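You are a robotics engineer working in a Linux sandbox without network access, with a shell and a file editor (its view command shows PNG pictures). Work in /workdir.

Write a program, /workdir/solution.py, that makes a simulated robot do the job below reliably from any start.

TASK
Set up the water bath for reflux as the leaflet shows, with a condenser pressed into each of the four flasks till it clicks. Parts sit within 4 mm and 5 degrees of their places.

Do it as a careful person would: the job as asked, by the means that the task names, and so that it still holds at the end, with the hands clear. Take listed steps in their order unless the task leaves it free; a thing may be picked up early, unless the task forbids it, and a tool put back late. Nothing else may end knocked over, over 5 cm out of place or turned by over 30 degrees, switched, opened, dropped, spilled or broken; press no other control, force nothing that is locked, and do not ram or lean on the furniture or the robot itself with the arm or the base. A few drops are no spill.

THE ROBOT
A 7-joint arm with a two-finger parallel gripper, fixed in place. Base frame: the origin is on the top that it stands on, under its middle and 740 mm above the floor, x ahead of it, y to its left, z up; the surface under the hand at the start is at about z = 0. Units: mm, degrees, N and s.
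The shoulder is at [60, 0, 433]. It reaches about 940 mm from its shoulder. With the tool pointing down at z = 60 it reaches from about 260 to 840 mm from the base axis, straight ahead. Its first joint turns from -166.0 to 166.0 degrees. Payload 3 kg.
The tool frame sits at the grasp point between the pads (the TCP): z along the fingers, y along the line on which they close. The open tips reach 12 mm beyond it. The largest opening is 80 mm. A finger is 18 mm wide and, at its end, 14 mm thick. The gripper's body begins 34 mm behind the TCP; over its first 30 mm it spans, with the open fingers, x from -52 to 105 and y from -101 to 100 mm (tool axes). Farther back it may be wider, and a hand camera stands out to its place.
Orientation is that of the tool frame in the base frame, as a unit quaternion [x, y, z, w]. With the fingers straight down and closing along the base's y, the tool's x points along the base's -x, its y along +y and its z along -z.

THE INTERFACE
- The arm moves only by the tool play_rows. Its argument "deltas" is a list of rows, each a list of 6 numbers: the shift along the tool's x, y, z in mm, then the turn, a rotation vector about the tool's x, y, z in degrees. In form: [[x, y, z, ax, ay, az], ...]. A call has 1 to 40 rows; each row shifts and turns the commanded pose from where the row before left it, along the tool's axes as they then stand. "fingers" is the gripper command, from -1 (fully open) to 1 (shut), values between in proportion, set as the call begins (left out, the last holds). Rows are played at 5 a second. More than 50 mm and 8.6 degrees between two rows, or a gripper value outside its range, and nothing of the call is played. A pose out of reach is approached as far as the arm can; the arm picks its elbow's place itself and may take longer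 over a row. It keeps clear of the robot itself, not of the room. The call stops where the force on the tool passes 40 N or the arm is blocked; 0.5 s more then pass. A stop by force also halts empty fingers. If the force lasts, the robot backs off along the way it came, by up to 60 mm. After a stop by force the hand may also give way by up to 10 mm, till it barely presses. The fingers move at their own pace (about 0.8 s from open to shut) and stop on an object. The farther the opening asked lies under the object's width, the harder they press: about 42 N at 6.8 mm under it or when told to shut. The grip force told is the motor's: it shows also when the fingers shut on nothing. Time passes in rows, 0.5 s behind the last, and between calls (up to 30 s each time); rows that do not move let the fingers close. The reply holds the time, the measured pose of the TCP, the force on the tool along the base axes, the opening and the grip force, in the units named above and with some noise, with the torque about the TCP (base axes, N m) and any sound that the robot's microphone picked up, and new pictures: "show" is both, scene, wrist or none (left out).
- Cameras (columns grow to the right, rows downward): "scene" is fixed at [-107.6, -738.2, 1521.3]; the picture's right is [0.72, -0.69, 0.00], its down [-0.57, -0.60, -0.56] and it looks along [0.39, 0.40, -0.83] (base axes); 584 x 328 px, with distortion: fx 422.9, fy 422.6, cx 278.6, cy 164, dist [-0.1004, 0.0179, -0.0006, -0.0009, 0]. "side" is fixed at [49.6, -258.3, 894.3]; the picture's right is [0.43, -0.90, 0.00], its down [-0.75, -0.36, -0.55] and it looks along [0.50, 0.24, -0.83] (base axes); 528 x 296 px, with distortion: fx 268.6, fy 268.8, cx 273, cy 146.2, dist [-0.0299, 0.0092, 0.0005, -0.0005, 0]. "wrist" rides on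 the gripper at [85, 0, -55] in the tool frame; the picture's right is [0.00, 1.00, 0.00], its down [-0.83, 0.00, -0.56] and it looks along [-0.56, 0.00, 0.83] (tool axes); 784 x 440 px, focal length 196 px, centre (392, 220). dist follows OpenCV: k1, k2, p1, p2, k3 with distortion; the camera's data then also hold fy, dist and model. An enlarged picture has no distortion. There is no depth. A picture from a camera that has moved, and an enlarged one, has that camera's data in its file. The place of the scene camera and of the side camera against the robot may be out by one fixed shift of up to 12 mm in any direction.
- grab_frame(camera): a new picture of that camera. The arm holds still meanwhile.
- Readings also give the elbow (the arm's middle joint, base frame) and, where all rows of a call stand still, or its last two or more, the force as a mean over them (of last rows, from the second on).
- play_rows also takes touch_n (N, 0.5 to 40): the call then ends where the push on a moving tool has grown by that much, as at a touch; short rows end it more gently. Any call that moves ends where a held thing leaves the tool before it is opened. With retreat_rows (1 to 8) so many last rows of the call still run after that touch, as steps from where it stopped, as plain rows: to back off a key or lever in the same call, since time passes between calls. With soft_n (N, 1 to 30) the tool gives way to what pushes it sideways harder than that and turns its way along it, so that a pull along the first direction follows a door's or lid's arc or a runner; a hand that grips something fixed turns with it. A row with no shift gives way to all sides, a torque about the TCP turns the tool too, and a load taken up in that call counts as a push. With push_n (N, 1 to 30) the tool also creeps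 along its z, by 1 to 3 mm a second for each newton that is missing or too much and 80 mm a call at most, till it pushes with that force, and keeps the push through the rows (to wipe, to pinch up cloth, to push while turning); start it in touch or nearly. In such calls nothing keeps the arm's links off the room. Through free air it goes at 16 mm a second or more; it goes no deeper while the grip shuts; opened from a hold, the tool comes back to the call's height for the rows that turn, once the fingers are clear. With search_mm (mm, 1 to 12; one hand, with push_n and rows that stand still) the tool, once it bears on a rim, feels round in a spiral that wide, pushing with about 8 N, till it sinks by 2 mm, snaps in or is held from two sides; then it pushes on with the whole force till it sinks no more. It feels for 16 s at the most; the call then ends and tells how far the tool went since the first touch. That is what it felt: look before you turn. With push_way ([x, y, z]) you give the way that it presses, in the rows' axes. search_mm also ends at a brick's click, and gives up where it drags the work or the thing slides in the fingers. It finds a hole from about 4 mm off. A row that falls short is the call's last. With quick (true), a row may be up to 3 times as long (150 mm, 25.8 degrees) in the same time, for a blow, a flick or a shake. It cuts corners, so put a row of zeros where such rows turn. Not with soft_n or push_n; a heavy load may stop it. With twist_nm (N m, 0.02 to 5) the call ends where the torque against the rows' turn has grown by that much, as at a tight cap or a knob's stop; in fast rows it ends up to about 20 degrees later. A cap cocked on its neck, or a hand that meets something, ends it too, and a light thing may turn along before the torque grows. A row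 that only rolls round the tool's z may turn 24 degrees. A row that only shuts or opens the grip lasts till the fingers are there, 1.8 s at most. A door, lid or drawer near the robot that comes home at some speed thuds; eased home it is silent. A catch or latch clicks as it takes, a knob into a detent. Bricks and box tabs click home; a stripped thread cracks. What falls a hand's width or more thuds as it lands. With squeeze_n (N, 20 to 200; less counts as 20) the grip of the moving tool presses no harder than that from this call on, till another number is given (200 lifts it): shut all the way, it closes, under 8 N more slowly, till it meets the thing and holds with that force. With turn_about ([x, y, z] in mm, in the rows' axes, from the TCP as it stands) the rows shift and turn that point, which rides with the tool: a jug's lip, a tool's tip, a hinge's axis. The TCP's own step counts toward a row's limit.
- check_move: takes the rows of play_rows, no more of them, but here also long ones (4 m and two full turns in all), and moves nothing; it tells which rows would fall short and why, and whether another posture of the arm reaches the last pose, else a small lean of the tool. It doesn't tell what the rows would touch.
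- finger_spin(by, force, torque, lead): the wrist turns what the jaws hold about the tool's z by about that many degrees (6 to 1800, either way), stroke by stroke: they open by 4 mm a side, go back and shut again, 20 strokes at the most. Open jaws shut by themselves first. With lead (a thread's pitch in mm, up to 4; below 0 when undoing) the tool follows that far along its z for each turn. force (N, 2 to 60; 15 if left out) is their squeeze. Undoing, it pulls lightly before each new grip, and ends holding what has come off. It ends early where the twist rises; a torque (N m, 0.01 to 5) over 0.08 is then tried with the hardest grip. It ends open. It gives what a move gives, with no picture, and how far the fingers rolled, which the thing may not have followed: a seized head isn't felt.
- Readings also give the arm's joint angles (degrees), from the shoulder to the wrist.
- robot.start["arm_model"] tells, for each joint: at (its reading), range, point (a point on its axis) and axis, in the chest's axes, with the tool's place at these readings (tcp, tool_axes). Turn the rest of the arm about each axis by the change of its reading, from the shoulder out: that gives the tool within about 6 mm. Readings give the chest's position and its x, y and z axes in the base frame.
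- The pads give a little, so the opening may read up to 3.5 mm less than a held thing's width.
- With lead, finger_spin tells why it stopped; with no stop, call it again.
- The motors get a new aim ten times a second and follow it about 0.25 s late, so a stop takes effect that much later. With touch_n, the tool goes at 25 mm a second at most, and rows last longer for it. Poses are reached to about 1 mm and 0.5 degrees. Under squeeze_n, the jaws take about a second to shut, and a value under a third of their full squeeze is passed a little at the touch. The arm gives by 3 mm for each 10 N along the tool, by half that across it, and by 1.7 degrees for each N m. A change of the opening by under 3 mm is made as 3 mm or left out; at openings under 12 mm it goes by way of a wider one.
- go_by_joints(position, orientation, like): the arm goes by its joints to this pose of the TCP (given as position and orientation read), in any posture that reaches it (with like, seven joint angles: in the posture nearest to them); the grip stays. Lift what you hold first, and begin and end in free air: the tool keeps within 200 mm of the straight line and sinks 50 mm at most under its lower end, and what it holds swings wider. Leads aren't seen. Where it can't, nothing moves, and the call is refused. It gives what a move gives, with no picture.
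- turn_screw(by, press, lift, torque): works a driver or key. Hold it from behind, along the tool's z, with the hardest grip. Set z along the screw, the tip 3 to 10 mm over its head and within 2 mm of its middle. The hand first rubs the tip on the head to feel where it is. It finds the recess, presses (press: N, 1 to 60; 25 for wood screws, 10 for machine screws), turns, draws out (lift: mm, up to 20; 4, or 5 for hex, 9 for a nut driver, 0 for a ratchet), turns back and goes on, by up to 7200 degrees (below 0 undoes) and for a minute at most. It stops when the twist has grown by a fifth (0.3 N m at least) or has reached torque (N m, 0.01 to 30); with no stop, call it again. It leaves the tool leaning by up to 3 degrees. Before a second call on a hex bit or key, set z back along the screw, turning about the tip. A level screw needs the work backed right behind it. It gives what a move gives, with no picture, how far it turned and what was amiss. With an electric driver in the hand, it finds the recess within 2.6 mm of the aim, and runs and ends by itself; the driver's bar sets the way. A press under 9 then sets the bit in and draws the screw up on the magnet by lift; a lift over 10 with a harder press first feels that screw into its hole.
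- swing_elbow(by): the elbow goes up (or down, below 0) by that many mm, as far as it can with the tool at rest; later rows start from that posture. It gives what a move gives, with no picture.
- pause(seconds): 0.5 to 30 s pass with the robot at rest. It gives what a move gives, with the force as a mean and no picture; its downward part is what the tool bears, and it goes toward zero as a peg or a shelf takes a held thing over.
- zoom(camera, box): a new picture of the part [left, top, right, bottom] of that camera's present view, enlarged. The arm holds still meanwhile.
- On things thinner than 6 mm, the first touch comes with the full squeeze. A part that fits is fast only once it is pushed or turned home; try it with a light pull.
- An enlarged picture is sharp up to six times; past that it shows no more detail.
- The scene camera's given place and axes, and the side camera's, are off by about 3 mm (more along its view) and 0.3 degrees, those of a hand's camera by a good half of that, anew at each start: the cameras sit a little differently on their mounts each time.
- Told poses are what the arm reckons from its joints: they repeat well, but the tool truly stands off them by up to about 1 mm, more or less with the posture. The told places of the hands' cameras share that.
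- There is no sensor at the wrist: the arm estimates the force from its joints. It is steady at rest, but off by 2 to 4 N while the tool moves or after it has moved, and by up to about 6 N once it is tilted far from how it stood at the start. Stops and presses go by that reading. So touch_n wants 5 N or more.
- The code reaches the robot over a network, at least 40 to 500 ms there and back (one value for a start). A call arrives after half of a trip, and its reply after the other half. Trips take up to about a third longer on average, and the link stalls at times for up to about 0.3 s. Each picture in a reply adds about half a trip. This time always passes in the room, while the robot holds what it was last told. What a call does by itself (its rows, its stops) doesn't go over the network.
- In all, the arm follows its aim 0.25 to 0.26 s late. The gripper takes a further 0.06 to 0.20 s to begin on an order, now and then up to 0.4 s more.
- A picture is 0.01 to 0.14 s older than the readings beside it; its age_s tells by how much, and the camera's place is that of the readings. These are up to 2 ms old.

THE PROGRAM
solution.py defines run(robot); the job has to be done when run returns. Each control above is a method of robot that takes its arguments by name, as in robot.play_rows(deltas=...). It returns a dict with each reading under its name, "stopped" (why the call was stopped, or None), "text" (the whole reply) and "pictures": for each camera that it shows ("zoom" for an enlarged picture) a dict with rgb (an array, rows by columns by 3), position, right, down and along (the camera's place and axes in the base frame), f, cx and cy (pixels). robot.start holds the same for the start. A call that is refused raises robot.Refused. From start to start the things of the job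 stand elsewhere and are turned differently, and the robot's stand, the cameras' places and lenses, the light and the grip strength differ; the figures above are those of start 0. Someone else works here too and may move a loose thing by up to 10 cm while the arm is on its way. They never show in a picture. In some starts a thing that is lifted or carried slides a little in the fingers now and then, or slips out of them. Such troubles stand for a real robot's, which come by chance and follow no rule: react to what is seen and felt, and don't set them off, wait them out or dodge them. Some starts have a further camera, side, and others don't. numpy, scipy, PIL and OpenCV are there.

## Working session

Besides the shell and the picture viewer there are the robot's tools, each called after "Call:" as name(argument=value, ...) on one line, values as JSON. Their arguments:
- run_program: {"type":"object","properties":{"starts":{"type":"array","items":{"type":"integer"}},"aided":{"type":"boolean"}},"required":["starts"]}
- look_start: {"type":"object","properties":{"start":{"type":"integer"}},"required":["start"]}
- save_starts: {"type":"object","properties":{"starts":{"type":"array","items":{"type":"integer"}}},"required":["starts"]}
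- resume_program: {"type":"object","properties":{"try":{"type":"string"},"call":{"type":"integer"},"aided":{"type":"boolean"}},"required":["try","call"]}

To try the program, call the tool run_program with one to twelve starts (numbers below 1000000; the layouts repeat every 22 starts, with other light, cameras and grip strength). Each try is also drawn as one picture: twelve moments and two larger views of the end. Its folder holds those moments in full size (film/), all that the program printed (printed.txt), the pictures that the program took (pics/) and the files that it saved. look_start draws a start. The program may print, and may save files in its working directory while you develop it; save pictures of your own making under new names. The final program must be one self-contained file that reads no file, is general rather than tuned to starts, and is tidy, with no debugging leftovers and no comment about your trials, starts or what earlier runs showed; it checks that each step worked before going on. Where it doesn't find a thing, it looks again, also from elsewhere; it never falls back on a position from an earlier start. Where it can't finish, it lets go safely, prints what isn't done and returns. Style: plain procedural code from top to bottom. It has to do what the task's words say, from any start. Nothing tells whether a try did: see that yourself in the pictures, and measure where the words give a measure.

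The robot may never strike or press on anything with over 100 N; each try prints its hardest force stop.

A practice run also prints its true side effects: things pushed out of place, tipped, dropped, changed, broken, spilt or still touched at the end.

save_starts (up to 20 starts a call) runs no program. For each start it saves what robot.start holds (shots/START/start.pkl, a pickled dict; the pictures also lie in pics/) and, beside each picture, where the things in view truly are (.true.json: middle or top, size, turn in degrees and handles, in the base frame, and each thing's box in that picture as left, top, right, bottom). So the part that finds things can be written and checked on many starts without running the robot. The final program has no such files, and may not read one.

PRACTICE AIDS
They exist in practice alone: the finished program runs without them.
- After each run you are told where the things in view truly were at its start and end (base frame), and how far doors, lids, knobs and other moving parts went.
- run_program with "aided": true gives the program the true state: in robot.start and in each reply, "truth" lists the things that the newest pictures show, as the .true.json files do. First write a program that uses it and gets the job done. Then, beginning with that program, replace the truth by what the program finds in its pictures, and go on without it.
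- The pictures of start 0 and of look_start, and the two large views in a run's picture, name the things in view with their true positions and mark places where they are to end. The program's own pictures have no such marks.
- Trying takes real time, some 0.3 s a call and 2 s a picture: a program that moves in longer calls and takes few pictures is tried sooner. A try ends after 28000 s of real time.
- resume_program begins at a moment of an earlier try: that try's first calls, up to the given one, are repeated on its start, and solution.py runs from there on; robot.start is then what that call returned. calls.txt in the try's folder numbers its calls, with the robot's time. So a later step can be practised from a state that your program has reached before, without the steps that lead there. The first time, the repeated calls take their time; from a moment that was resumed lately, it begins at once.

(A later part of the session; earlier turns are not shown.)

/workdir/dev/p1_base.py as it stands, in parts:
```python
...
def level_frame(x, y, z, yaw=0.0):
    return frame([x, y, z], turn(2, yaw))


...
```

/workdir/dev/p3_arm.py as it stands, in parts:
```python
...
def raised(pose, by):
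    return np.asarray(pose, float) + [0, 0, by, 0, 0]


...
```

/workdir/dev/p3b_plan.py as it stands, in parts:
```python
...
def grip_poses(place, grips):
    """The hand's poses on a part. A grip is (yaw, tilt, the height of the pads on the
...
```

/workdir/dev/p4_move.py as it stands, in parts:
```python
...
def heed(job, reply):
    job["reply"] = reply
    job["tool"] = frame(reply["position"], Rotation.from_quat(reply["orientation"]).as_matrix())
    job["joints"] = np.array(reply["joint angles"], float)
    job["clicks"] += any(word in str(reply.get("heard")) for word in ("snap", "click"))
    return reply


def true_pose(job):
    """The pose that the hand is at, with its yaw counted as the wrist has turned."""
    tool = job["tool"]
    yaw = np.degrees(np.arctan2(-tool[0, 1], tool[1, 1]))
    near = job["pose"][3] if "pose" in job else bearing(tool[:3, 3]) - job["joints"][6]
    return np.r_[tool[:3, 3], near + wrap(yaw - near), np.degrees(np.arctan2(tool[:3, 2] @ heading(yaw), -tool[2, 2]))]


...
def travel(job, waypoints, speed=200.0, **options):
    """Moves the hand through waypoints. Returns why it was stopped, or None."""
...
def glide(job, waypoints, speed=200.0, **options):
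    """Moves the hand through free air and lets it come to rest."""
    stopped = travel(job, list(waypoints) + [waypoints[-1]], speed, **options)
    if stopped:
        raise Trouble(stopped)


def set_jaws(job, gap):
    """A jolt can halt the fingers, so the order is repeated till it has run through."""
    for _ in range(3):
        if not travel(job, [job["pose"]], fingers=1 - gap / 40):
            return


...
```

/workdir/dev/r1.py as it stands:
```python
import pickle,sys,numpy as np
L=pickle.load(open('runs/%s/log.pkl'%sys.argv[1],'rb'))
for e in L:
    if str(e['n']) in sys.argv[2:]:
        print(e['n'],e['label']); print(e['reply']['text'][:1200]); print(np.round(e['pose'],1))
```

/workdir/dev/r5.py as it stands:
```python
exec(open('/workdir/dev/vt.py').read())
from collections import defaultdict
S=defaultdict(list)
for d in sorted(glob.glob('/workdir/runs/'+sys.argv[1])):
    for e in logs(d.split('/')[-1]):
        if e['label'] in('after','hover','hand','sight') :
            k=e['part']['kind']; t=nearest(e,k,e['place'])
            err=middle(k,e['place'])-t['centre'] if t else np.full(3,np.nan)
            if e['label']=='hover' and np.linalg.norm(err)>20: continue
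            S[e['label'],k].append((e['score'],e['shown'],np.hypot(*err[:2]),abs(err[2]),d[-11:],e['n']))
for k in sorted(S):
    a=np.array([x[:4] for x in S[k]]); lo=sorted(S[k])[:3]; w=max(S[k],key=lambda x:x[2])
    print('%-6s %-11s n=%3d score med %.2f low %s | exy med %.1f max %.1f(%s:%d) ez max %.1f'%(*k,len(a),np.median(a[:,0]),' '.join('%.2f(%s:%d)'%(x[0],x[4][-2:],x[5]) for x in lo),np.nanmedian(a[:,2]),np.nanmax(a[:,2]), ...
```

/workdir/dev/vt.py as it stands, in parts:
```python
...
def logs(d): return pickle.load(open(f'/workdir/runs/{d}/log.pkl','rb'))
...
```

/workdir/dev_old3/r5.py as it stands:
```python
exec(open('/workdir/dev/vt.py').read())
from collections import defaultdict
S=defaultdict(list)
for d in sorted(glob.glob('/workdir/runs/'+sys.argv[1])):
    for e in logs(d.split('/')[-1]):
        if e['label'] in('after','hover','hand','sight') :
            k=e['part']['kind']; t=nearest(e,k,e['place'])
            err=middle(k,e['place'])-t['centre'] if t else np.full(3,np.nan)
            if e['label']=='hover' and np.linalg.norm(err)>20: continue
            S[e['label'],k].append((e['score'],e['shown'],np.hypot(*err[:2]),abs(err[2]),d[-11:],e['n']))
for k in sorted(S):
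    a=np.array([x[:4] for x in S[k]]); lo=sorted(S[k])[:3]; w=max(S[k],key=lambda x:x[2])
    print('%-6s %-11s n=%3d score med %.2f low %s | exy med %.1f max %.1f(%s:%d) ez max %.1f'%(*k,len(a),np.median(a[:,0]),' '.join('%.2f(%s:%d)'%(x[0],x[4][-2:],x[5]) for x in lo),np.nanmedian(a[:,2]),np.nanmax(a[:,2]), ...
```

```bash
cd /workdir; cp -r dev dev_old3; grep -B6 -A3 "left the tool" runs/019_start60/log.txt | cut -c1-220 | head -16; echo; grep -B5 -A6 "left the tool" runs/019_start48/log.txt | cut -c1-220 | head -20; echo; awk '$1>=140 && $1<=225' runs/019_start56/log.txt | cut -c1-220
```

```text
138  257s down flask true[465, 124, 85] tilt0 err[0.2, -0.6, -0.8] lean 0.2 togoal[0.3, -0.1, -0.8] gap 28.5 F[1.0, 1.0, -1.0] lag[0.0, 0.0, 0.0] text=TOUCH sway=0.0
141  261s after flask true[465, 124, 85] tilt0 err[-0.3, -0.5, 0.0] lean 0.0 moved[-0.5, -0.0, 0.0] togoal[-0.4, 0.5, 0.0] score=0.9
145  270s stock ho1 ra0 co1 fl1 ri4
145  270s plan grip=[3.0, 23.0, 93.0, 5.0] cost=40.73 want=[-0.0, 52.0, 1.0, 52.0, 1.0, 53.0, -4.0]
149  277s hover flask true[921, 6, 55] tilt0 err[-0.9, -0.6, 0.0] lean 0.0 moved[0.0, 0.3, 0.0] score=0.86
152  283s grip flask true[921, 6, 55] tilt0 err[-0.8, -0.5, 0.1] lean 0.0 gap 27.9 F[0.0, 0.0, 0.0] lag[-0.0, -0.1, 0.6]
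   stop: 155 play_rows stopped in row 7: the held thing left the tool; the commanded pose is now the measured one
    155 heard: thud
156  288s TROUBLE flask true[921, -122, 24] tilt100 err[-0.9, 127.4, 31.0] gap 0.0 F[-0.0, 0.0, -0.0] lag[0.0, 0.0, 0.0] text=stopped in row 7: the held thing left the tool; the commanded pose is now the measured one
158  292s TROUBLE text=stopped in row 7: the held thing left the tool; the commanded pose is now the measured one
162  297s stock ho1 ra0 co1 fl0 ri4
162  297s TROUBLE text=none was found
165  304s stock ho1 ra0 co1 fl0 ri4

163  273s after flask true[467, -76, 85] tilt0 err[0.4, -2.0, -0.0] lean 0.0 moved[-0.1, -0.4, 0.0] togoal[0.7, -1.1, 0.0] score=0.78
167  283s stock ho1 ra0 co1 fl0 ri4
167  283s plan grip=[92.0, 7.0, 26.0, 0.0] cost=41.29 want=[-70.0, -40.0, 9.0, 160.0, 10.0, 66.0, -159.0]
171  291s hover cover true[216, -252, 18] tilt0 err[0.4, -1.2, 0.0] yawerr -0.5 lean 0.0 moved[-1.1, 0.4, 0.0] score=1.0
174  297s grip cover true[216, -252, 18] tilt0 err[0.6, -1.2, -0.0] yawerr -0.4 lean 0.2 gap 19.8 F[-0.0, 2.0, 1.0] lag[0.1, -0.4, 0.1]
   stop: 177 play_rows stopped in row 3: the held thing left the tool; the commanded pose is now the measured one
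178  301s TROUBLE cover true[216, -254, 18] tilt0 err[0.4, 0.8, 0.0] yawerr 0.5 gap 0.0 F[-1.0, 1.0, 2.0] lag[0.0, 0.0, 0.0] text=stopped in row 3: the held thing left the tool; the commanded pose is now the measured one
180  304s TROUBLE text=stopped in row 3: the held thing left the tool; the commanded pose is now the measured one
184  309s stock ho1 ra0 co1 fl0 ri4
184  309s plan grip=[92.0, 7.0, 26.0, 0.0] cost=40.73 want=[-70.0, -40.0, 9.0, 160.0, 10.0, 66.0, -159.0]
188  317s hover cover true[216, -254, 18] tilt0 err[0.5, -0.5, 0.0] yawerr 0.3 lean 0.0 moved[-0.8, 0.7, 0.0] score=1.0
191  322s grip cover true[216, -254, 18] tilt0 err[0.5, -0.4, -0.1] yawerr 0.4 lean 0.3 gap 19.8 F[-0.0, 0.0, 1.0] lag[0.2, -0.2, -0.1]
195  326s hand cover true[216, -253, 190] tilt0 err[0.4, -0.1, -0.4] yawerr 0.4 lean 0.1 moved[0.3, 0.4, -0.1] score=0.75
198  332s hand cover true[511, -120, 179] tilt0 err[0.1, -0.2, -0.7] yawerr 0.2 lean 0.3 moved[-0.0, -0.2, 0.2] score=0.79

140  263s stock ho1 ra0 co1 fl1 ri4
140  263s plan grip=[-3.0, 23.0, 93.0, 5.0] cost=39.48 want=[-7.0, 52.0, 1.0, 52.0, 1.0, 53.0, -4.0]
144  271s hover flask true[916, -91, 55] tilt0 err[-1.4, 0.9, 0.0] lean 0.0 moved[0.0, 0.8, 0.0] score=0.92
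147  277s grip flask true[916, -91, 55] tilt0 err[-1.6, 0.3, 0.0] lean 0.0 gap 27.8 F[-1.0, -2.0, -0.0] lag[-0.4, -0.2, -0.8]
153  288s hand flask true[466, 37, 167] tilt0 err[-0.1, -2.4, 13.3] lean 0.1 moved[0.2, -0.9, 0.9] score=0.58
154  288s sight rack true[510, 80, 62] tilt0 err[-0.0, 1.1, 0.0] yawerr 0.4 lean 0.0 moved[0.2, 1.4, 0.0] score=0.87 shown=0.23
155  292s entry flask lean 0.1 togoal[0.5, 0.1, 18.2] gap 27.5 F[-1.0, -2.0, -1.0] lag[0.4, -0.1, -1.3]
157  294s down flask true[466, 38, 85] tilt0 err[0.2, -1.9, 13.3] lean 0.2 togoal[0.1, -0.4, 13.3] gap 27.5 F[-1.0, -2.0, 1.0] lag[0.0, 0.0, 0.0] text=TOUCH sway=0.0
159  297s hand flask true[466, 38, 168] tilt0 err[-0.2, -2.7, 13.6] lean 0.5 moved[-0.0, -0.5, 0.5] score=0.6
160  297s sight rack true[510, 80, 62] tilt0 err[-0.1, 1.3, -0.0] yawerr 0.4 lean 0.0 moved[0.2, 1.6, -0.0] score=0.82 shown=0.25
161  302s entry flask lean 0.5 togoal[-0.2, -0.3, 18.4] gap 27.5 F[-0.0, -2.0, -2.0] lag[-0.2, -0.7, -0.3]
163  303s down flask true[467, 38, 85] tilt0 err[-0.3, -2.6, 13.6] lean 0.5 togoal[0.2, -1.0, 13.6] gap 27.5 F[-0.0, -2.0, -2.0] lag[0.0, 0.0, 0.0] text=TOUCH sway=1.2
165  307s hand flask true[466, 39, 168] tilt0 err[0.3, -2.8, 13.9] lean 0.1 moved[0.0, -0.4, 0.4] score=0.59
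166  307s sight rack true[510, 80, 62] tilt0 err[-0.2, 1.4, 0.0] yawerr 0.3 lean 0.0 moved[0.1, 1.7, 0.0] score=0.85 shown=0.25
167  311s entry flask lean 0.1 togoal[0.7, 0.2, 18.5] gap 27.5 F[-1.0, -1.0, -2.0] lag[-0.1, 1.6, -0.4]
169  312s down flask true[466, 39, 85] tilt0 err[-0.6, -3.1, 14.1] lean 0.3 togoal[-0.4, -0.8, 14.1] gap 27.5 F[-1.0, -1.0, 0.0] lag[0.0, 0.0, 0.0] text=TOUCH sway=1.9
171  316s hand flask true[466, 39, 169] tilt0 err[-0.4, -3.0, 13.2] lean 0.6 moved[-0.0, -0.1, -0.2] score=0.57
172  316s sight rack true[510, 81, 62] tilt0 err[-0.3, 0.8, 0.0] yawerr 0.3 lean 0.0 moved[-0.0, 2.1, 0.0] score=0.84 shown=0.25
173  320s entry flask lean 0.5 togoal[0.0, 0.1, 17.8] gap 27.5 F[-2.0, 0.0, -2.0] lag[0.5, 0.1, -0.5]
175  322s down flask true[466, 39, 85] tilt1 err[0.4, -2.8, 13.9] lean 0.6 togoal[0.1, -0.9, 13.9] gap 27.5 F[-1.0, -0.0, -2.0] lag[0.0, 0.0, 0.0] text=TOUCH sway=2.6
177  325s hand flask true[466, 39, 169] tilt0 err[0.3, -2.5, 13.4] lean 0.3 moved[-0.0, -0.0, 0.3] score=0.57
178  325s sight rack true[510, 81, 62] tilt0 err[-0.3, 1.0, 0.0] yawerr 0.3 lean 0.0 moved[-0.0, 2.3, 0.0] score=0.8 shown=0.26
179  329s entry flask lean 0.3 togoal[0.3, -0.3, 18.1] gap 27.5 F[-0.0, -0.0, -2.0] lag[0.1, -0.3, -0.4]
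181  331s down flask true[466, 39, 85] tilt0 err[-0.1, -3.4, 13.9] lean 0.3 togoal[-0.2, -1.1, 13.9] gap 27.5 F[-1.0, -0.0, 0.0] lag[0.0, 0.0, 0.0] text=TOUCH sway=3.3
183  334s TROUBLE flask true[466, 40, 169] tilt0 err[-0.1, -4.4, -70.1] gap 27.5 F[-1.0, -1.0, -2.0] lag[0.0, 1.6, -0.2] text=it does not go into its place
185  343s hand flask true[917, -89, 57] tilt0 err[-3.8, 0.5, 6.3] lean 0.2 moved[-0.2, 0.1, -7.5] score=0.6
186  346s entry flask lean 0.1 togoal[0.7, -0.6, 10.2] gap 27.5 F[-1.0, 0.0, -2.0] lag[0.9, 1.2, 1.6]
188  347s down flask true[918, -90, 55] tilt0 err[-2.9, 0.3, 6.0] lean 0.2 togoal[0.7, 0.4, 6.0] gap 27.5 F[-1.0, -1.0, -1.0] lag[0.0, 0.0, 0.0] text=TOUCH sway=0.0
190  351s TROUBLE text=it does not go into its place
194  356s stock ho1 ra0 co1 fl1 ri4
194  356s plan grip=[-3.0, 23.0, 93.0, 5.0] cost=43.34 want=[-7.0, 53.0, 1.0, 51.0, 1.0, 54.0, -4.0]
198  363s hover flask true[918, -90, 55] tilt0 err[-0.6, 0.6, 0.0] lean 0.0 moved[0.3, 0.8, 0.0] score=0.91
201  369s grip flask true[918, -90, 55] tilt0 err[-0.6, 0.3, -0.1] lean 0.0 gap 27.8 F[-1.0, -2.0, 0.0] lag[-0.1, -0.4, 0.1]
207  380s hand flask true[465, 36, 179] tilt0 err[0.1, -0.4, -0.7] lean 0.3 moved[-0.2, -0.1, -0.5] score=0.84
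208  380s sight rack true[510, 81, 62] tilt0 err[-0.2, 0.9, 0.0] yawerr 0.2 lean 0.0 moved[0.0, 2.2, 0.0] score=0.93 shown=0.23
209  384s entry flask lean 0.2 togoal[-0.8, -0.1, 18.3] gap 27.8 F[1.0, 0.0, -1.0] lag[-1.0, 0.2, -0.1]
213  389s down flask true[467, 38, 85] tilt0 err[-0.3, -1.2, -0.2] lean 0.1 togoal[1.0, -0.0, -0.2] gap 27.8 F[0.0, -1.0, -1.0] lag[0.0, 0.0, 0.0] text=TOUCH sway=0.0
216  393s after flask true[467, 38, 85] tilt0 err[-0.6, -0.1, 0.0] lean 0.0 moved[-0.3, 1.2, 0.0] togoal[0.7, 2.2, 0.0] score=0.83
220  400s stock ho1 ra0 co1 fl0 ri4
220  400s plan grip=[177.0, 37.0, 30.0, 0.0] cost=67.12 want=[-11.0, -37.0, 2.0, 158.0, -3.0, 96.0, -186.0]
224  418s hover cover true[250, -42, 18] tilt0 err[-2.1, 0.8, -0.0] yawerr -0.0 lean 0.0 moved[-1.0, 0.6, -0.0] score=0.94
```

```bash
cd /workdir; python3 dev/r1.py 019_start60 152 156 | grep -E "^[0-9]|position:|gripper|gap|joint ang|^\["; sed -n 150,157p runs/019_start60/calls.txt; python3 dev/r1.py 019_start56 147 153 | grep -E "^[0-9]|position:|gripper|gap|joint ang|^\["; cat > dev/x1.py <<'E'


def run(robot):
    job = {"robot": robot, "things": [], "clicks": 0}
    heed(job, robot.start)
    job["pose"], job["aim"] = true_pose(job), job["tool"]
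    def tell(s):
        r = robot.grab_frame(camera="wrist")
        t = r["truth"]; t = t["things"] if isinstance(t, dict) else t
        t = [k for k in t if k["name"] == "reflux flask" and k["centre"][0] > 700]
        print(s, job["reply"]["time"], np.round(job["tool"][:3, 3]), job["reply"]["finger_gap"], job["reply"]["gripper_force"], job["reply"]["contact_force"], [(np.round(k["centre"] - job["tool"][:3, 3]), k["tilt"]) for k in t])
    tell("start")
    p = job["pose"].copy()
    for z in (1.5, 6, 11.5, 20, 30, 40, 55, 70, 90, 110, 130):
        s = travel(job, [raised(p, z)] * 2, 40); tell(s)
    for k in range(4):
        heed(job, robot.pause(seconds=2)); tell("wait")
E
cat dev/p1_base.py dev/p2_vision.py dev/p3_arm.py dev/p3b_plan.py dev/p4_move.py dev/x1.py > solution.py
```

```text
152 grip
position: [913.8, 5.1, 96.2]
finger_gap: 27.9
gripper_force: 22.5
joint angles: [0.1, 83.3, 0.2, 39.0, 2.0, 34.8, -4.8]
chest position: [-0.0, -0.1, 433.0]
[913.8   5.2  95.6   3.3  23. ]
156 TROUBLE
position: [913.9, 5.2, 258.9]
finger_gap: 0.0
gripper_force: 17.1
joint angles: [0.1, 59.7, 0.2, 58.1, 1.9, 39.4, -4.5]
chest position: [-0.0, -0.1, 433.0]
[913.9   5.2 258.9   3.5  23. ]
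150 279.3 s play_rows
151 281.9 s play_rows
152 283.3 s play_rows
153 284.6 s play_rows
154 286.0 s play_rows
155 288.2 s play_rows
156 288.5 s grab_frame
157 290.2 s play_rows
147 grip
position: [908.2, -90.4, 94.8]
finger_gap: 27.8
gripper_force: 44.2
joint angles: [-6.7, 83.1, 1.2, 39.6, 0.3, 34.2, -4.3]
chest position: [-0.0, 0.1, 433.1]
[908.6 -90.2  95.6  -3.1  23. ]
153 hand
position: [465.9, 29.2, 219.2]
finger_gap: 27.5
gripper_force: 44.4
joint angles: [-58.7, 5.9, 57.7, 152.2, 37.1, 31.1, -125.9]
chest position: [-0.0, 0.1, 433.1]
[465.9  29.6 220.8  92.   23. ]
```

Call:
resume_program(try="019_start60", call=152, aided=true)

```text
start 60: the program ran to its end; ended at 317 s after 31 calls; force stops 0; side effects: none; picture: runs/020_start60/film.png
truly, at the start (base frame, mm): flask rack middle [252.0, 198.0, 36.0], turned 3.0 degrees; bath cover middle [238.0, -28.0, 18.0], turned -4.0 degrees; reflux flask middle [664.0, 55.0, 55.0], turned -179.0 degrees; cover ring middle [414.0, -90.0, 12.0], turned -174.0 degrees; reflux flask middle [792.0, 35.0, 55.0], turned 159.0 degrees; cover ring middle [567.0, -101.0, 12.0], turned 169.0 degrees; reflux flask middle [921.0, 6.0, 55.0], turned 157.0 degrees; cover ring middle [674.0, -102.0, 12.0], turned 171.0 degrees; reflux flask middle [915.0, -95.0, 55.0], turned 166.0 degrees; cover ring middle [788.0, -89.0, 12.0], turned -168.0 degrees; bath thermometer middle [862.0, 154.0, 101.0], turned 170.0 degrees; air condenser middle [660.0, 189.0, 124.0], turned 170.0 degrees; air condenser middle [709.0, 181.0, 124.0], turned 170.0 degrees; air condenser middle [758.0, 172.0, 124.0], turned 170.0 degrees; air condenser middle [808.0, 164.0, 124.0], turned 170.0 degrees; leaflet middle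 [413.0, 407.0, 133.0], turned -1.0 degrees
truly, at the end (base frame, mm): flask rack middle [509.0, 80.0, 62.0], turned 0.0 degrees; bath cover middle [238.0, -28.0, 18.0], turned -4.0 degrees; reflux flask middle [554.0, 125.0, 85.0], turned -125.0 degrees; cover ring middle [414.0, -90.0, 12.0], turned -174.0 degrees; reflux flask middle [553.0, 36.0, 85.0], turned 175.0 degrees; cover ring middle [567.0, -101.0, 12.0], turned 169.0 degrees; reflux flask middle [906.0, -114.0, 24.0], turned 177.0 degrees; cover ring middle [674.0, -102.0, 12.0], turned 171.0 degrees; reflux flask middle [465.0, 124.0, 85.0], turned -38.0 degrees; cover ring middle [788.0, -89.0, 12.0], turned -168.0 degrees; bath thermometer middle [862.0, 154.0, 101.0], turned 170.0 degrees; air condenser middle [660.0, 189.0, 124.0], turned 170.0 degrees; air condenser middle [709.0, 181.0, 124.0], turned 170.0 degrees; air condenser middle [758.0, 172.0, 124.0], turned 170.0 degrees; air condenser middle [808.0, 164.0, 124.0], turned 170.0 degrees; condenser holder middle [763.0, 171.0, 31.0], turned -10.0 degrees
start 283.3 [914.   5.  96.] 27.9 22.5 [0.4, 0.4, 0.0] [(array([  7.,   1., -41.]), 0)]
None 284.9 [914.   5.  97.] 27.9 22.9 [0.4, 0.2, -0.5] [(array([  8.,   0., -41.]), 0)]
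None 286.5 [914.   5. 102.] 27.9 22.2 [0.1, 0.3, 0.0] [(array([  7.,   0., -41.]), 0)]
None 288.1 [914.   4. 108.] 27.9 21.5 [0.2, 0.0, -0.8] [(array([  8.,   0., -41.]), 0)]
None 289.9 [914.   4. 116.] 27.9 21.8 [1.1, 1.0, -0.1] [(array([  8.,   0., -41.]), 0)]
None 291.8 [914.   5. 126.] 27.9 21.9 [0.9, -0.2, -0.6] [(array([  8.,   0., -40.]), 0)]
None 293.6 [914.   5. 136.] 27.9 21.9 [-0.3, -0.2, -0.7] [(array([  8.,   0., -40.]), 0)]
None 295.4 [914.   5. 151.] 27.9 22.5 [-1.0, 0.0, -1.3] [(array([  8.,   0., -41.]), 0)]
None 297.2 [913.   5. 166.] 27.9 22.3 [2.2, 0.8, -2.5] [(array([  8.,   0., -41.]), 0)]
None 299.2 [914.   5. 186.] 27.9 21.8 [0.3, 2.1, -0.7] [(array([  8.,   0., -41.]), 0)]
stopped in row 4: the held thing left the tool; the commanded pose is now the measured one 301.2 [914.   5. 206.] 0.0 17.6 [-0.8, -0.3, -1.2] [(array([  -8., -119., -182.]), 100)]
None 303.2 [914.   5. 226.] 0.0 17.1 [-0.8, 0.8, 0.9] [(array([  -8., -119., -202.]), 100)]
wait 306.4 [914.   5. 226.] 0.0 17.4 [-0.9, 0.7, 0.8] [(array([  -8., -119., -202.]), 100)]
wait 309.6 [914.   5. 226.] 0.0 17.1 [-0.9, 0.8, 0.9] [(array([  -8., -119., -202.]), 100)]
wait 312.8 [914.   5. 226.] 0.0 17.5 [-1.0, 0.8, 0.8] [(array([  -8., -119., -202.]), 100)]
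wait 316.0 [914.   5. 226.] 0.0 16.7 [-0.9, 0.8, 0.9] [(array([  -8., -119., -202.]), 100)]
```

```bash
cd /workdir; cat > dev/x1.py <<'E'


def run(robot):
    job = {"robot": robot, "things": [], "clicks": 0}
    heed(job, robot.start)
    job["pose"], job["aim"] = true_pose(job), job["tool"]
    def tell(s):
        r = robot.grab_frame(camera="wrist")
        t = r["truth"]; t = t["things"] if isinstance(t, dict) else t
        t = [k for k in t if k["name"] == "reflux flask" and k["centre"][0] > 700]
        print(s, job["reply"]["time"], np.round(job["tool"][:3, 3]), job["reply"]["finger_gap"], job["reply"]["gripper_force"], job["reply"]["contact_force"], [(np.round(k["centre"] - job["tool"][:3, 3]), k["tilt"]) for k in t])
    p = grip_poses(level_frame(920.2, 5.4, 0), [GRIP])[0]
    glide(job, [raised(p, 60), raised(p, 35)], 100); glide(job, [p], 30)
    set_jaws(job, 0)
    tell("start")
    for z in (11.5, 80, 90, 95, 100, 105, 110, 130):
        s = travel(job, [raised(p, z)] * 2, 60); tell(s)
    for k in range(2):
        heed(job, robot.pause(seconds=2)); tell("wait")
GRIP = (3, 30, 84, 0)
E
cat dev/p1_base.py dev/p2_vision.py dev/p3_arm.py dev/p3b_plan.py dev/p4_move.py dev/x1.py > solution.py
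```

```text
(no output)
```

Call:
resume_program(try="019_start60", call=149, aided=true)

```text
start 60: the program ran to its end; ended at 304 s after 24 calls; force stops 0; side effects: none; picture: runs/021_start60/film.png
truly, at the start (base frame, mm): flask rack middle [252.0, 198.0, 36.0], turned 3.0 degrees; bath cover middle [238.0, -28.0, 18.0], turned -4.0 degrees; reflux flask middle [664.0, 55.0, 55.0], turned -179.0 degrees; cover ring middle [414.0, -90.0, 12.0], turned -174.0 degrees; reflux flask middle [792.0, 35.0, 55.0], turned 159.0 degrees; cover ring middle [567.0, -101.0, 12.0], turned 169.0 degrees; reflux flask middle [921.0, 6.0, 55.0], turned 157.0 degrees; cover ring middle [674.0, -102.0, 12.0], turned 171.0 degrees; reflux flask middle [915.0, -95.0, 55.0], turned 166.0 degrees; cover ring middle [788.0, -89.0, 12.0], turned -168.0 degrees; bath thermometer middle [862.0, 154.0, 101.0], turned 170.0 degrees; air condenser middle [660.0, 189.0, 124.0], turned 170.0 degrees; air condenser middle [709.0, 181.0, 124.0], turned 170.0 degrees; air condenser middle [758.0, 172.0, 124.0], turned 170.0 degrees; air condenser middle [808.0, 164.0, 124.0], turned 170.0 degrees; leaflet middle [413.0, 407.0, 133.0], turned -1.0 degrees
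truly, at the end (base frame, mm): flask rack middle [509.0, 80.0, 62.0], turned 0.0 degrees; bath cover middle [238.0, -28.0, 18.0], turned -4.0 degrees; reflux flask middle [554.0, 125.0, 85.0], turned -125.0 degrees; cover ring middle [414.0, -90.0, 12.0], turned -174.0 degrees; reflux flask middle [553.0, 36.0, 85.0], turned 175.0 degrees; cover ring middle [567.0, -101.0, 12.0], turned 169.0 degrees; reflux flask middle [943.0, 145.0, 24.0], turned 173.0 degrees; cover ring middle [674.0, -102.0, 12.0], turned 171.0 degrees; reflux flask middle [465.0, 124.0, 85.0], turned -38.0 degrees; cover ring middle [788.0, -89.0, 12.0], turned -168.0 degrees; bath thermometer middle [862.0, 154.0, 101.0], turned 170.0 degrees; air condenser middle [660.0, 190.0, 124.0], turned 170.0 degrees; air condenser middle [709.0, 181.0, 124.0], turned 170.0 degrees; air condenser middle [758.0, 172.0, 124.0], turned 170.0 degrees; air condenser middle [808.0, 164.0, 124.0], turned 170.0 degrees; condenser holder middle [763.0, 171.0, 31.0], turned -10.0 degrees
start 282.9 [919.   6.  87.] 28.2 21.3 [0.4, -0.7, -0.1] [(array([  2.,  -0., -32.]), 0)]
None 284.5 [919.   6.  97.] 28.2 22.1 [0.9, 0.9, -0.7] [(array([  2.,   0., -30.]), 0)]
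None 287.1 [919.   6. 167.] 28.2 21.9 [0.1, 0.8, -1.8] [(array([  2.,   0., -32.]), 0)]
None 288.8 [919.   6. 176.] 28.2 21.3 [0.1, 2.3, -1.0] [(array([  2.,   0., -31.]), 0)]
None 290.4 [919.   6. 181.] 28.2 21.3 [0.5, 2.6, -0.7] [(array([  2.,  -0., -31.]), 0)]
None 292.0 [919.   6. 186.] 28.2 22.3 [-1.2, 1.5, -0.8] [(array([  2.,  -0., -31.]), 0)]
stopped in row 2: the held thing left the tool; the commanded pose is now the measured one 293.8 [919.   6. 192.] 0.0 17.3 [-1.4, 1.3, -0.9] [(array([  15.,  140., -168.]), 100)]
None 295.4 [918.   5. 196.] 0.0 16.6 [-1.4, 0.5, -0.5] [(array([  24.,  140., -172.]), 100)]
None 297.2 [918.   5. 217.] 0.0 17.4 [2.2, 0.9, -1.4] [(array([  25.,  140., -193.]), 100)]
wait 300.4 [918.   5. 217.] 0.0 17.4 [2.1, 0.7, -1.4] [(array([  25.,  140., -193.]), 100)]
wait 303.6 [918.   5. 217.] 0.0 17.4 [2.1, 0.8, -1.5] [(array([  25.,  140., -193.]), 100)]
```

```bash
cd /workdir; cat > dev/x1.py <<'E'


def run(robot):
    job = {"robot": robot, "things": [], "clicks": 0}
    heed(job, robot.start)
    job["pose"], job["aim"] = true_pose(job), job["tool"]
    def tell(s):
        r = robot.grab_frame(camera="wrist")
        t = r["truth"]; t = t["things"] if isinstance(t, dict) else t
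        t = [k for k in t if k["name"] == "reflux flask" and k["centre"][0] > 700]
        print(s, job["reply"]["time"], np.round(job["tool"][:3, 3]), job["reply"]["finger_gap"], job["reply"]["gripper_force"], [(np.round(k["centre"] - job["tool"][:3, 3]), k["tilt"]) for k in t])
    p = job["pose"].copy()
    travel(job, [p] * 6, squeeze_n=21, fingers=1)
    tell("start")
    for z in (11.5, 50, 90, 110, 130, 160):
        s = travel(job, [raised(p, z)] * 2, 60); tell(s)
    for x in (50, 100, 150):
        s = travel(job, [raised(p, 160) - [x, 0, 0, 0, 0]] * 2, 60); tell(s)
E
cat dev/p1_base.py dev/p2_vision.py dev/p3_arm.py dev/p3b_plan.py dev/p4_move.py dev/x1.py > solution.py
```

```text
(no output)
```

Call:
resume_program(try="019_start56", call=147, aided=true)

```text
start 56: the program ran to its end; ended at 299 s after 20 calls; force stops 0; side effects: reflux flask3 is still touched; picture: runs/022_start56/film.png
truly, at the start (base frame, mm): flask rack middle [238.0, 176.0, 36.0], turned -7.0 degrees; bath cover middle [250.0, -42.0, 18.0], turned 0.0 degrees; reflux flask middle [688.0, 17.0, 55.0], turned -168.0 degrees; cover ring middle [446.0, -104.0, 12.0], turned 175.0 degrees; reflux flask middle [793.0, 5.0, 55.0], turned -173.0 degrees; cover ring middle [569.0, -65.0, 12.0], turned 171.0 degrees; reflux flask middle [910.0, 3.0, 55.0], turned -175.0 degrees; cover ring middle [680.0, -104.0, 12.0], turned 177.0 degrees; reflux flask middle [916.0, -91.0, 55.0], turned -179.0 degrees; cover ring middle [782.0, -114.0, 12.0], turned -176.0 degrees; bath thermometer middle [889.0, 116.0, 101.0], turned 169.0 degrees; air condenser middle [687.0, 155.0, 124.0], turned 169.0 degrees; air condenser middle [737.0, 145.0, 124.0],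 turned 169.0 degrees; air condenser middle [786.0, 136.0, 124.0], turned 169.0 degrees; air condenser middle [835.0, 126.0, 124.0], turned 169.0 degrees; leaflet middle [504.0, 413.0, 133.0], turned 0.0 degrees
truly, at the end (base frame, mm): flask rack middle [510.0, 80.0, 62.0], turned 0.0 degrees; bath cover middle [250.0, -42.0, 18.0], turned 0.0 degrees; reflux flask middle [556.0, 124.0, 85.0], turned -141.0 degrees; cover ring middle [446.0, -104.0, 12.0], turned 175.0 degrees; reflux flask middle [554.0, 37.0, 85.0], turned -170.0 degrees; cover ring middle [569.0, -65.0, 12.0], turned 171.0 degrees; reflux flask middle [465.0, 124.0, 85.0], turned -38.0 degrees; cover ring middle [680.0, -104.0, 12.0], turned 177.0 degrees; reflux flask middle [767.0, -91.0, 204.0], turned 179.0 degrees; cover ring middle [782.0, -114.0, 12.0], turned -176.0 degrees; bath thermometer middle [889.0, 116.0, 101.0], turned 169.0 degrees; air condenser middle [687.0, 155.0, 124.0], turned 169.0 degrees; air condenser middle [737.0, 145.0, 124.0], turned 169.0 degrees; air condenser middle [786.0, 136.0, 124.0], turned 169.0 degrees; air condenser middle [835.0, 126.0, 124.0], turned 169.0 degrees; condenser holder middle [791.0, 135.0, 31.0], turned -11.0 degrees
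start 279.1 [909. -90.  95.] 28.1 22.8 [(array([  7.,  -1., -40.]), 0)]
None 281.3 [908. -90. 106.] 27.8 19.0 [(array([  8.,  -1., -50.]), 0)]
None 283.5 [909. -91. 145.] 27.8 18.9 [(array([  8.,  -0., -51.]), 0)]
None 285.7 [909. -91. 185.] 27.8 19.0 [(array([  8.,  -0., -51.]), 0)]
None 287.6 [909. -90. 205.] 27.8 18.6 [(array([  8.,  -0., -51.]), 0)]
None 289.4 [909. -90. 225.] 27.8 19.0 [(array([  8.,  -0., -51.]), 0)]
None 291.4 [909. -91. 255.] 27.8 18.4 [(array([  8.,  -1., -51.]), 0)]
None 293.9 [859. -91. 256.] 27.8 19.2 [(array([  8.,   0., -50.]), 0)]
None 296.4 [808. -90. 255.] 27.8 18.8 [(array([  9.,  -0., -51.]), 0)]
None 298.9 [758. -90. 255.] 27.8 19.4 [(array([  9.,  -0., -51.]), 0)]
```

```bash
cd /workdir; export OMP_NUM_THREADS=1 OPENBLAS_NUM_THREADS=1; cat > dev/r6.py <<'E'
exec(open('/workdir/dev/vt.py').read())
for d in sorted(glob.glob('/workdir/runs/'+sys.argv[1])):
    L=logs(d.split('/')[-1]); out=[]; cur=[]
    for e in L:
        if e['label']=='press': cur.append(e['reply']['contact_force'][2]); g=e['reply']['gripper_force']
        elif cur: out.append('%d:%.0f'%(len(cur),max(cur))); cur=[]
    n=sum(e['label']=='down' for e in L)
    if out: print(d[-11:],'grip %.0f'%g,*out,'downs',n)
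E
python3 dev/r6.py '01[69]*'; python3 dev/r5.py '019*' | grep -E "^(hand|after)" | cut -c1-150
```

```text
016_start33 grip 42 6:12 6:12 5:10 5:11 downs 15
016_start45 grip 22 6:12 5:10 5:12 5:10 downs 15
016_start46 grip 41 6:11 5:11 6:13 5:12 downs 15
016_start49 grip 39 5:12 5:14 5:12 5:14 downs 15
016_start50 grip 41 6:16 5:14 5:13 5:14 downs 17
016_start51 grip 40 5:11 5:12 5:12 4:9 downs 15
016_start52 grip 39 5:11 5:10 5:13 6:15 downs 15
016_start53 grip 31 5:10 5:12 5:10 5:11 downs 15
016_start54 grip 44 5:11 5:12 5:13 4:11 downs 15
016_start58 grip 40 6:11 5:11 5:11 4:9 downs 15
019_start44 grip 26 5:9 5:10 6:14 5:13 downs 15
019_start46 grip 41 5:11 5:11 5:12 5:11 downs 15
019_start47 grip 28 5:11 5:11 5:12 4:10 downs 15
019_start48 grip 34 6:14 5:13 5:11 5:11 downs 15
019_start56 grip 44 5:11 5:11 5:11 5:12 downs 21
019_start59 grip 36 5:10 5:10 6:11 5:12 downs 15
019_start61 grip 33 6:13 5:11 5:12 5:12 downs 16
019_start62 grip 23 6:13 5:11 5:11 4:10 downs 15
019_start64 grip 42 5:13 5:11 4:11 5:13 downs 15
019_start65 grip 36 5:11 5:10 5:12 5:10 downs 15Traceback (most recent call last):
  File "/workdir/dev/r5.py", line 10, in <module>
    S[e['label'],k].append((e['score'],e['shown'],np.hypot(*err[:2]),abs(err[2]),d[-11:],e['n']))
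                                       ~^^^^^^^^^
KeyError: 'shown'
```

```bash
cd /workdir && ls && wc -l dev/p*.py && cat dev/build.sh && cat dev/p1_base.py
```

```text
__pycache__
dev
dev_old1
dev_old2
dev_old3
log.txt
pics
runs
shots
solution.py
start0
summary.txt
v
  100 dev/p1_base.py
  406 dev/p2_vision.py
  182 dev/p3_arm.py
  174 dev/p3b_plan.py
  120 dev/p4_move.py
  115 dev/p5_stock.py
  321 dev/p6_job.py
 1418 total
cd /workdir/dev; cat p1_base.py p2_vision.py p3_arm.py p3b_plan.py p4_move.py p5_stock.py p6_job.py log.py > ../solution.py; python3 -m pyflakes ../solution.py 2>/dev/null || python3 -m py_compile ../solution.py
"""Sets up the water bath for reflux in the leaflet's order: rack, four flasks, cover,
thermometer and four rings, four condensers.

Units are mm, degrees and N. Frames are 4 x 4 matrices. The frame of a part lies under its
middle. A pose of the hand is (x, y, z, yaw, tilt), and its jaws always close level.
"""
import cv2
import numpy as np
from scipy.spatial.transform import Rotation

# ---------------------------------------------------------------- the parts

RIM = 104.0                                  # height of the bath's rim
FLOOR = 26.0                                 # height of the bath's floor
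BATH_OUT = (111.3, 103.4)                    # half sizes of the rim
BATH_IN = (98.2, 90.2)
SEATS = [(44.0, 44.0), (-44.0, 44.0), (44.0, -44.0), (-44.0, -44.0)]
PORT = (0.0, 76.0)                           # the thermometer's hole in the cover
# What the holder holds: the kind, its place along the holder and the height of its foot.
SLOTS = [("condenser", x, 36.0) for x in (-105.0, -55.0, -5.0, 45.0)] + [("thermometer", 100.0, 10.0)]

# Solids: (x, y, half length or radius, half width or None for a cylinder, foot, top).
SOLIDS = {
    "bath": [(104.5, 0, 6.5, 103, 0, RIM), (-104.5, 0, 6.5, 103, 0, RIM),
             (0, 96.5, 111, 6.5, 0, RIM), (0, -96.5, 111, 6.5, 0, RIM)],
    "leaflet": [(0, 335 + 8 * k, 330, 100 - 8 * k, 0, 33 * k + 33) for k in range(8)],
    "rack": [(0, 0, 96, 88, 0, 12), (0, 0, 8, None, 12, 72)],
    "cover": [(0, 0, 107, 99, 0, 9), (0, 0, 10, None, 9, 36)],
    "flask": [(0, 0, 32, None, 0, 28), (0, 0, 27, None, 28, 50), (0, 0, 21, None, 50, 70),
              (0, 0, 15.5, None, 70, 110)],
    "ring": [(0, 0, 39, None, 0, 8), (0, 0, 22, None, 8, 23)],
    "holder": [(0, 0, 130, 40, 0, 62)],
    "condenser": [(0, 0, 11, None, 0, 26), (0, 0, 15, None, 26, 38), (0, 0, 12, None, 38, 142),
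                  (0, 0, 10, None, 142, 176)],
    "thermometer": [(0, 0, 9, None, 52, 72), (0, 0, 4.5, None, 0, 181)],
}

# ---------------------------------------------------------------- frames

UPRIGHT = np.diag([-1.0, 1.0, -1.0])


def turn(axis, degrees):
    """The rotation matrices about x (0), y (1) or z (2) for one angle or an array of them."""
    a = np.radians(np.asarray(degrees, float))
    i, j = (axis + 1) % 3, (axis + 2) % 3
    out = np.zeros(a.shape + (3, 3))
    out[..., axis, axis] = 1
    out[..., i, i] = out[..., j, j] = np.cos(a)
    out[..., j, i] = np.sin(a)
    out[..., i, j] = -np.sin(a)
    return out


def frame(position, rotation=np.eye(3)):
    position = np.asarray(position, float)
    out = np.zeros(position.shape[:-1] + (4, 4))
    out[..., :3, :3] = rotation
    out[..., :3, 3] = position
    out[..., 3, 3] = 1
    return out


def level_frame(x, y, z, yaw=0.0):
    return frame([x, y, z], turn(2, yaw))


def nudge(six):
    """A small shift (mm) and turn (degrees) as a frame."""
    return frame(six[:3], Rotation.from_rotvec(six[3:], degrees=True).as_matrix())


def carry_points(frames, points):
    return np.asarray(points, float) @ np.swapaxes(frames[..., :3, :3], -1, -2) + frames[..., None, :3, 3]


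def yaw_of(f):
    return np.degrees(np.arctan2(f[1, 0], f[0, 0]))


def lean_of(f):
    return np.degrees(np.arccos(min(1.0, abs(f[2, 2]))))


def wrap(degrees, period=360.0):
    return (degrees + period / 2) % period - period / 2


def heading(degrees):
    a = np.radians(degrees)
    return np.stack([np.cos(a), np.sin(a), 0 * a], -1)


def tool_frame(pose):
    """With no tilt the fingers point down and the camera looks towards `yaw`; a tilt above
    zero swings the fingers that way too."""
    pose = np.asarray(pose, float)
    return frame(pose[..., :3], turn(2, pose[..., 3]) @ turn(1, -pose[..., 4]) @ UPRIGHT)
```

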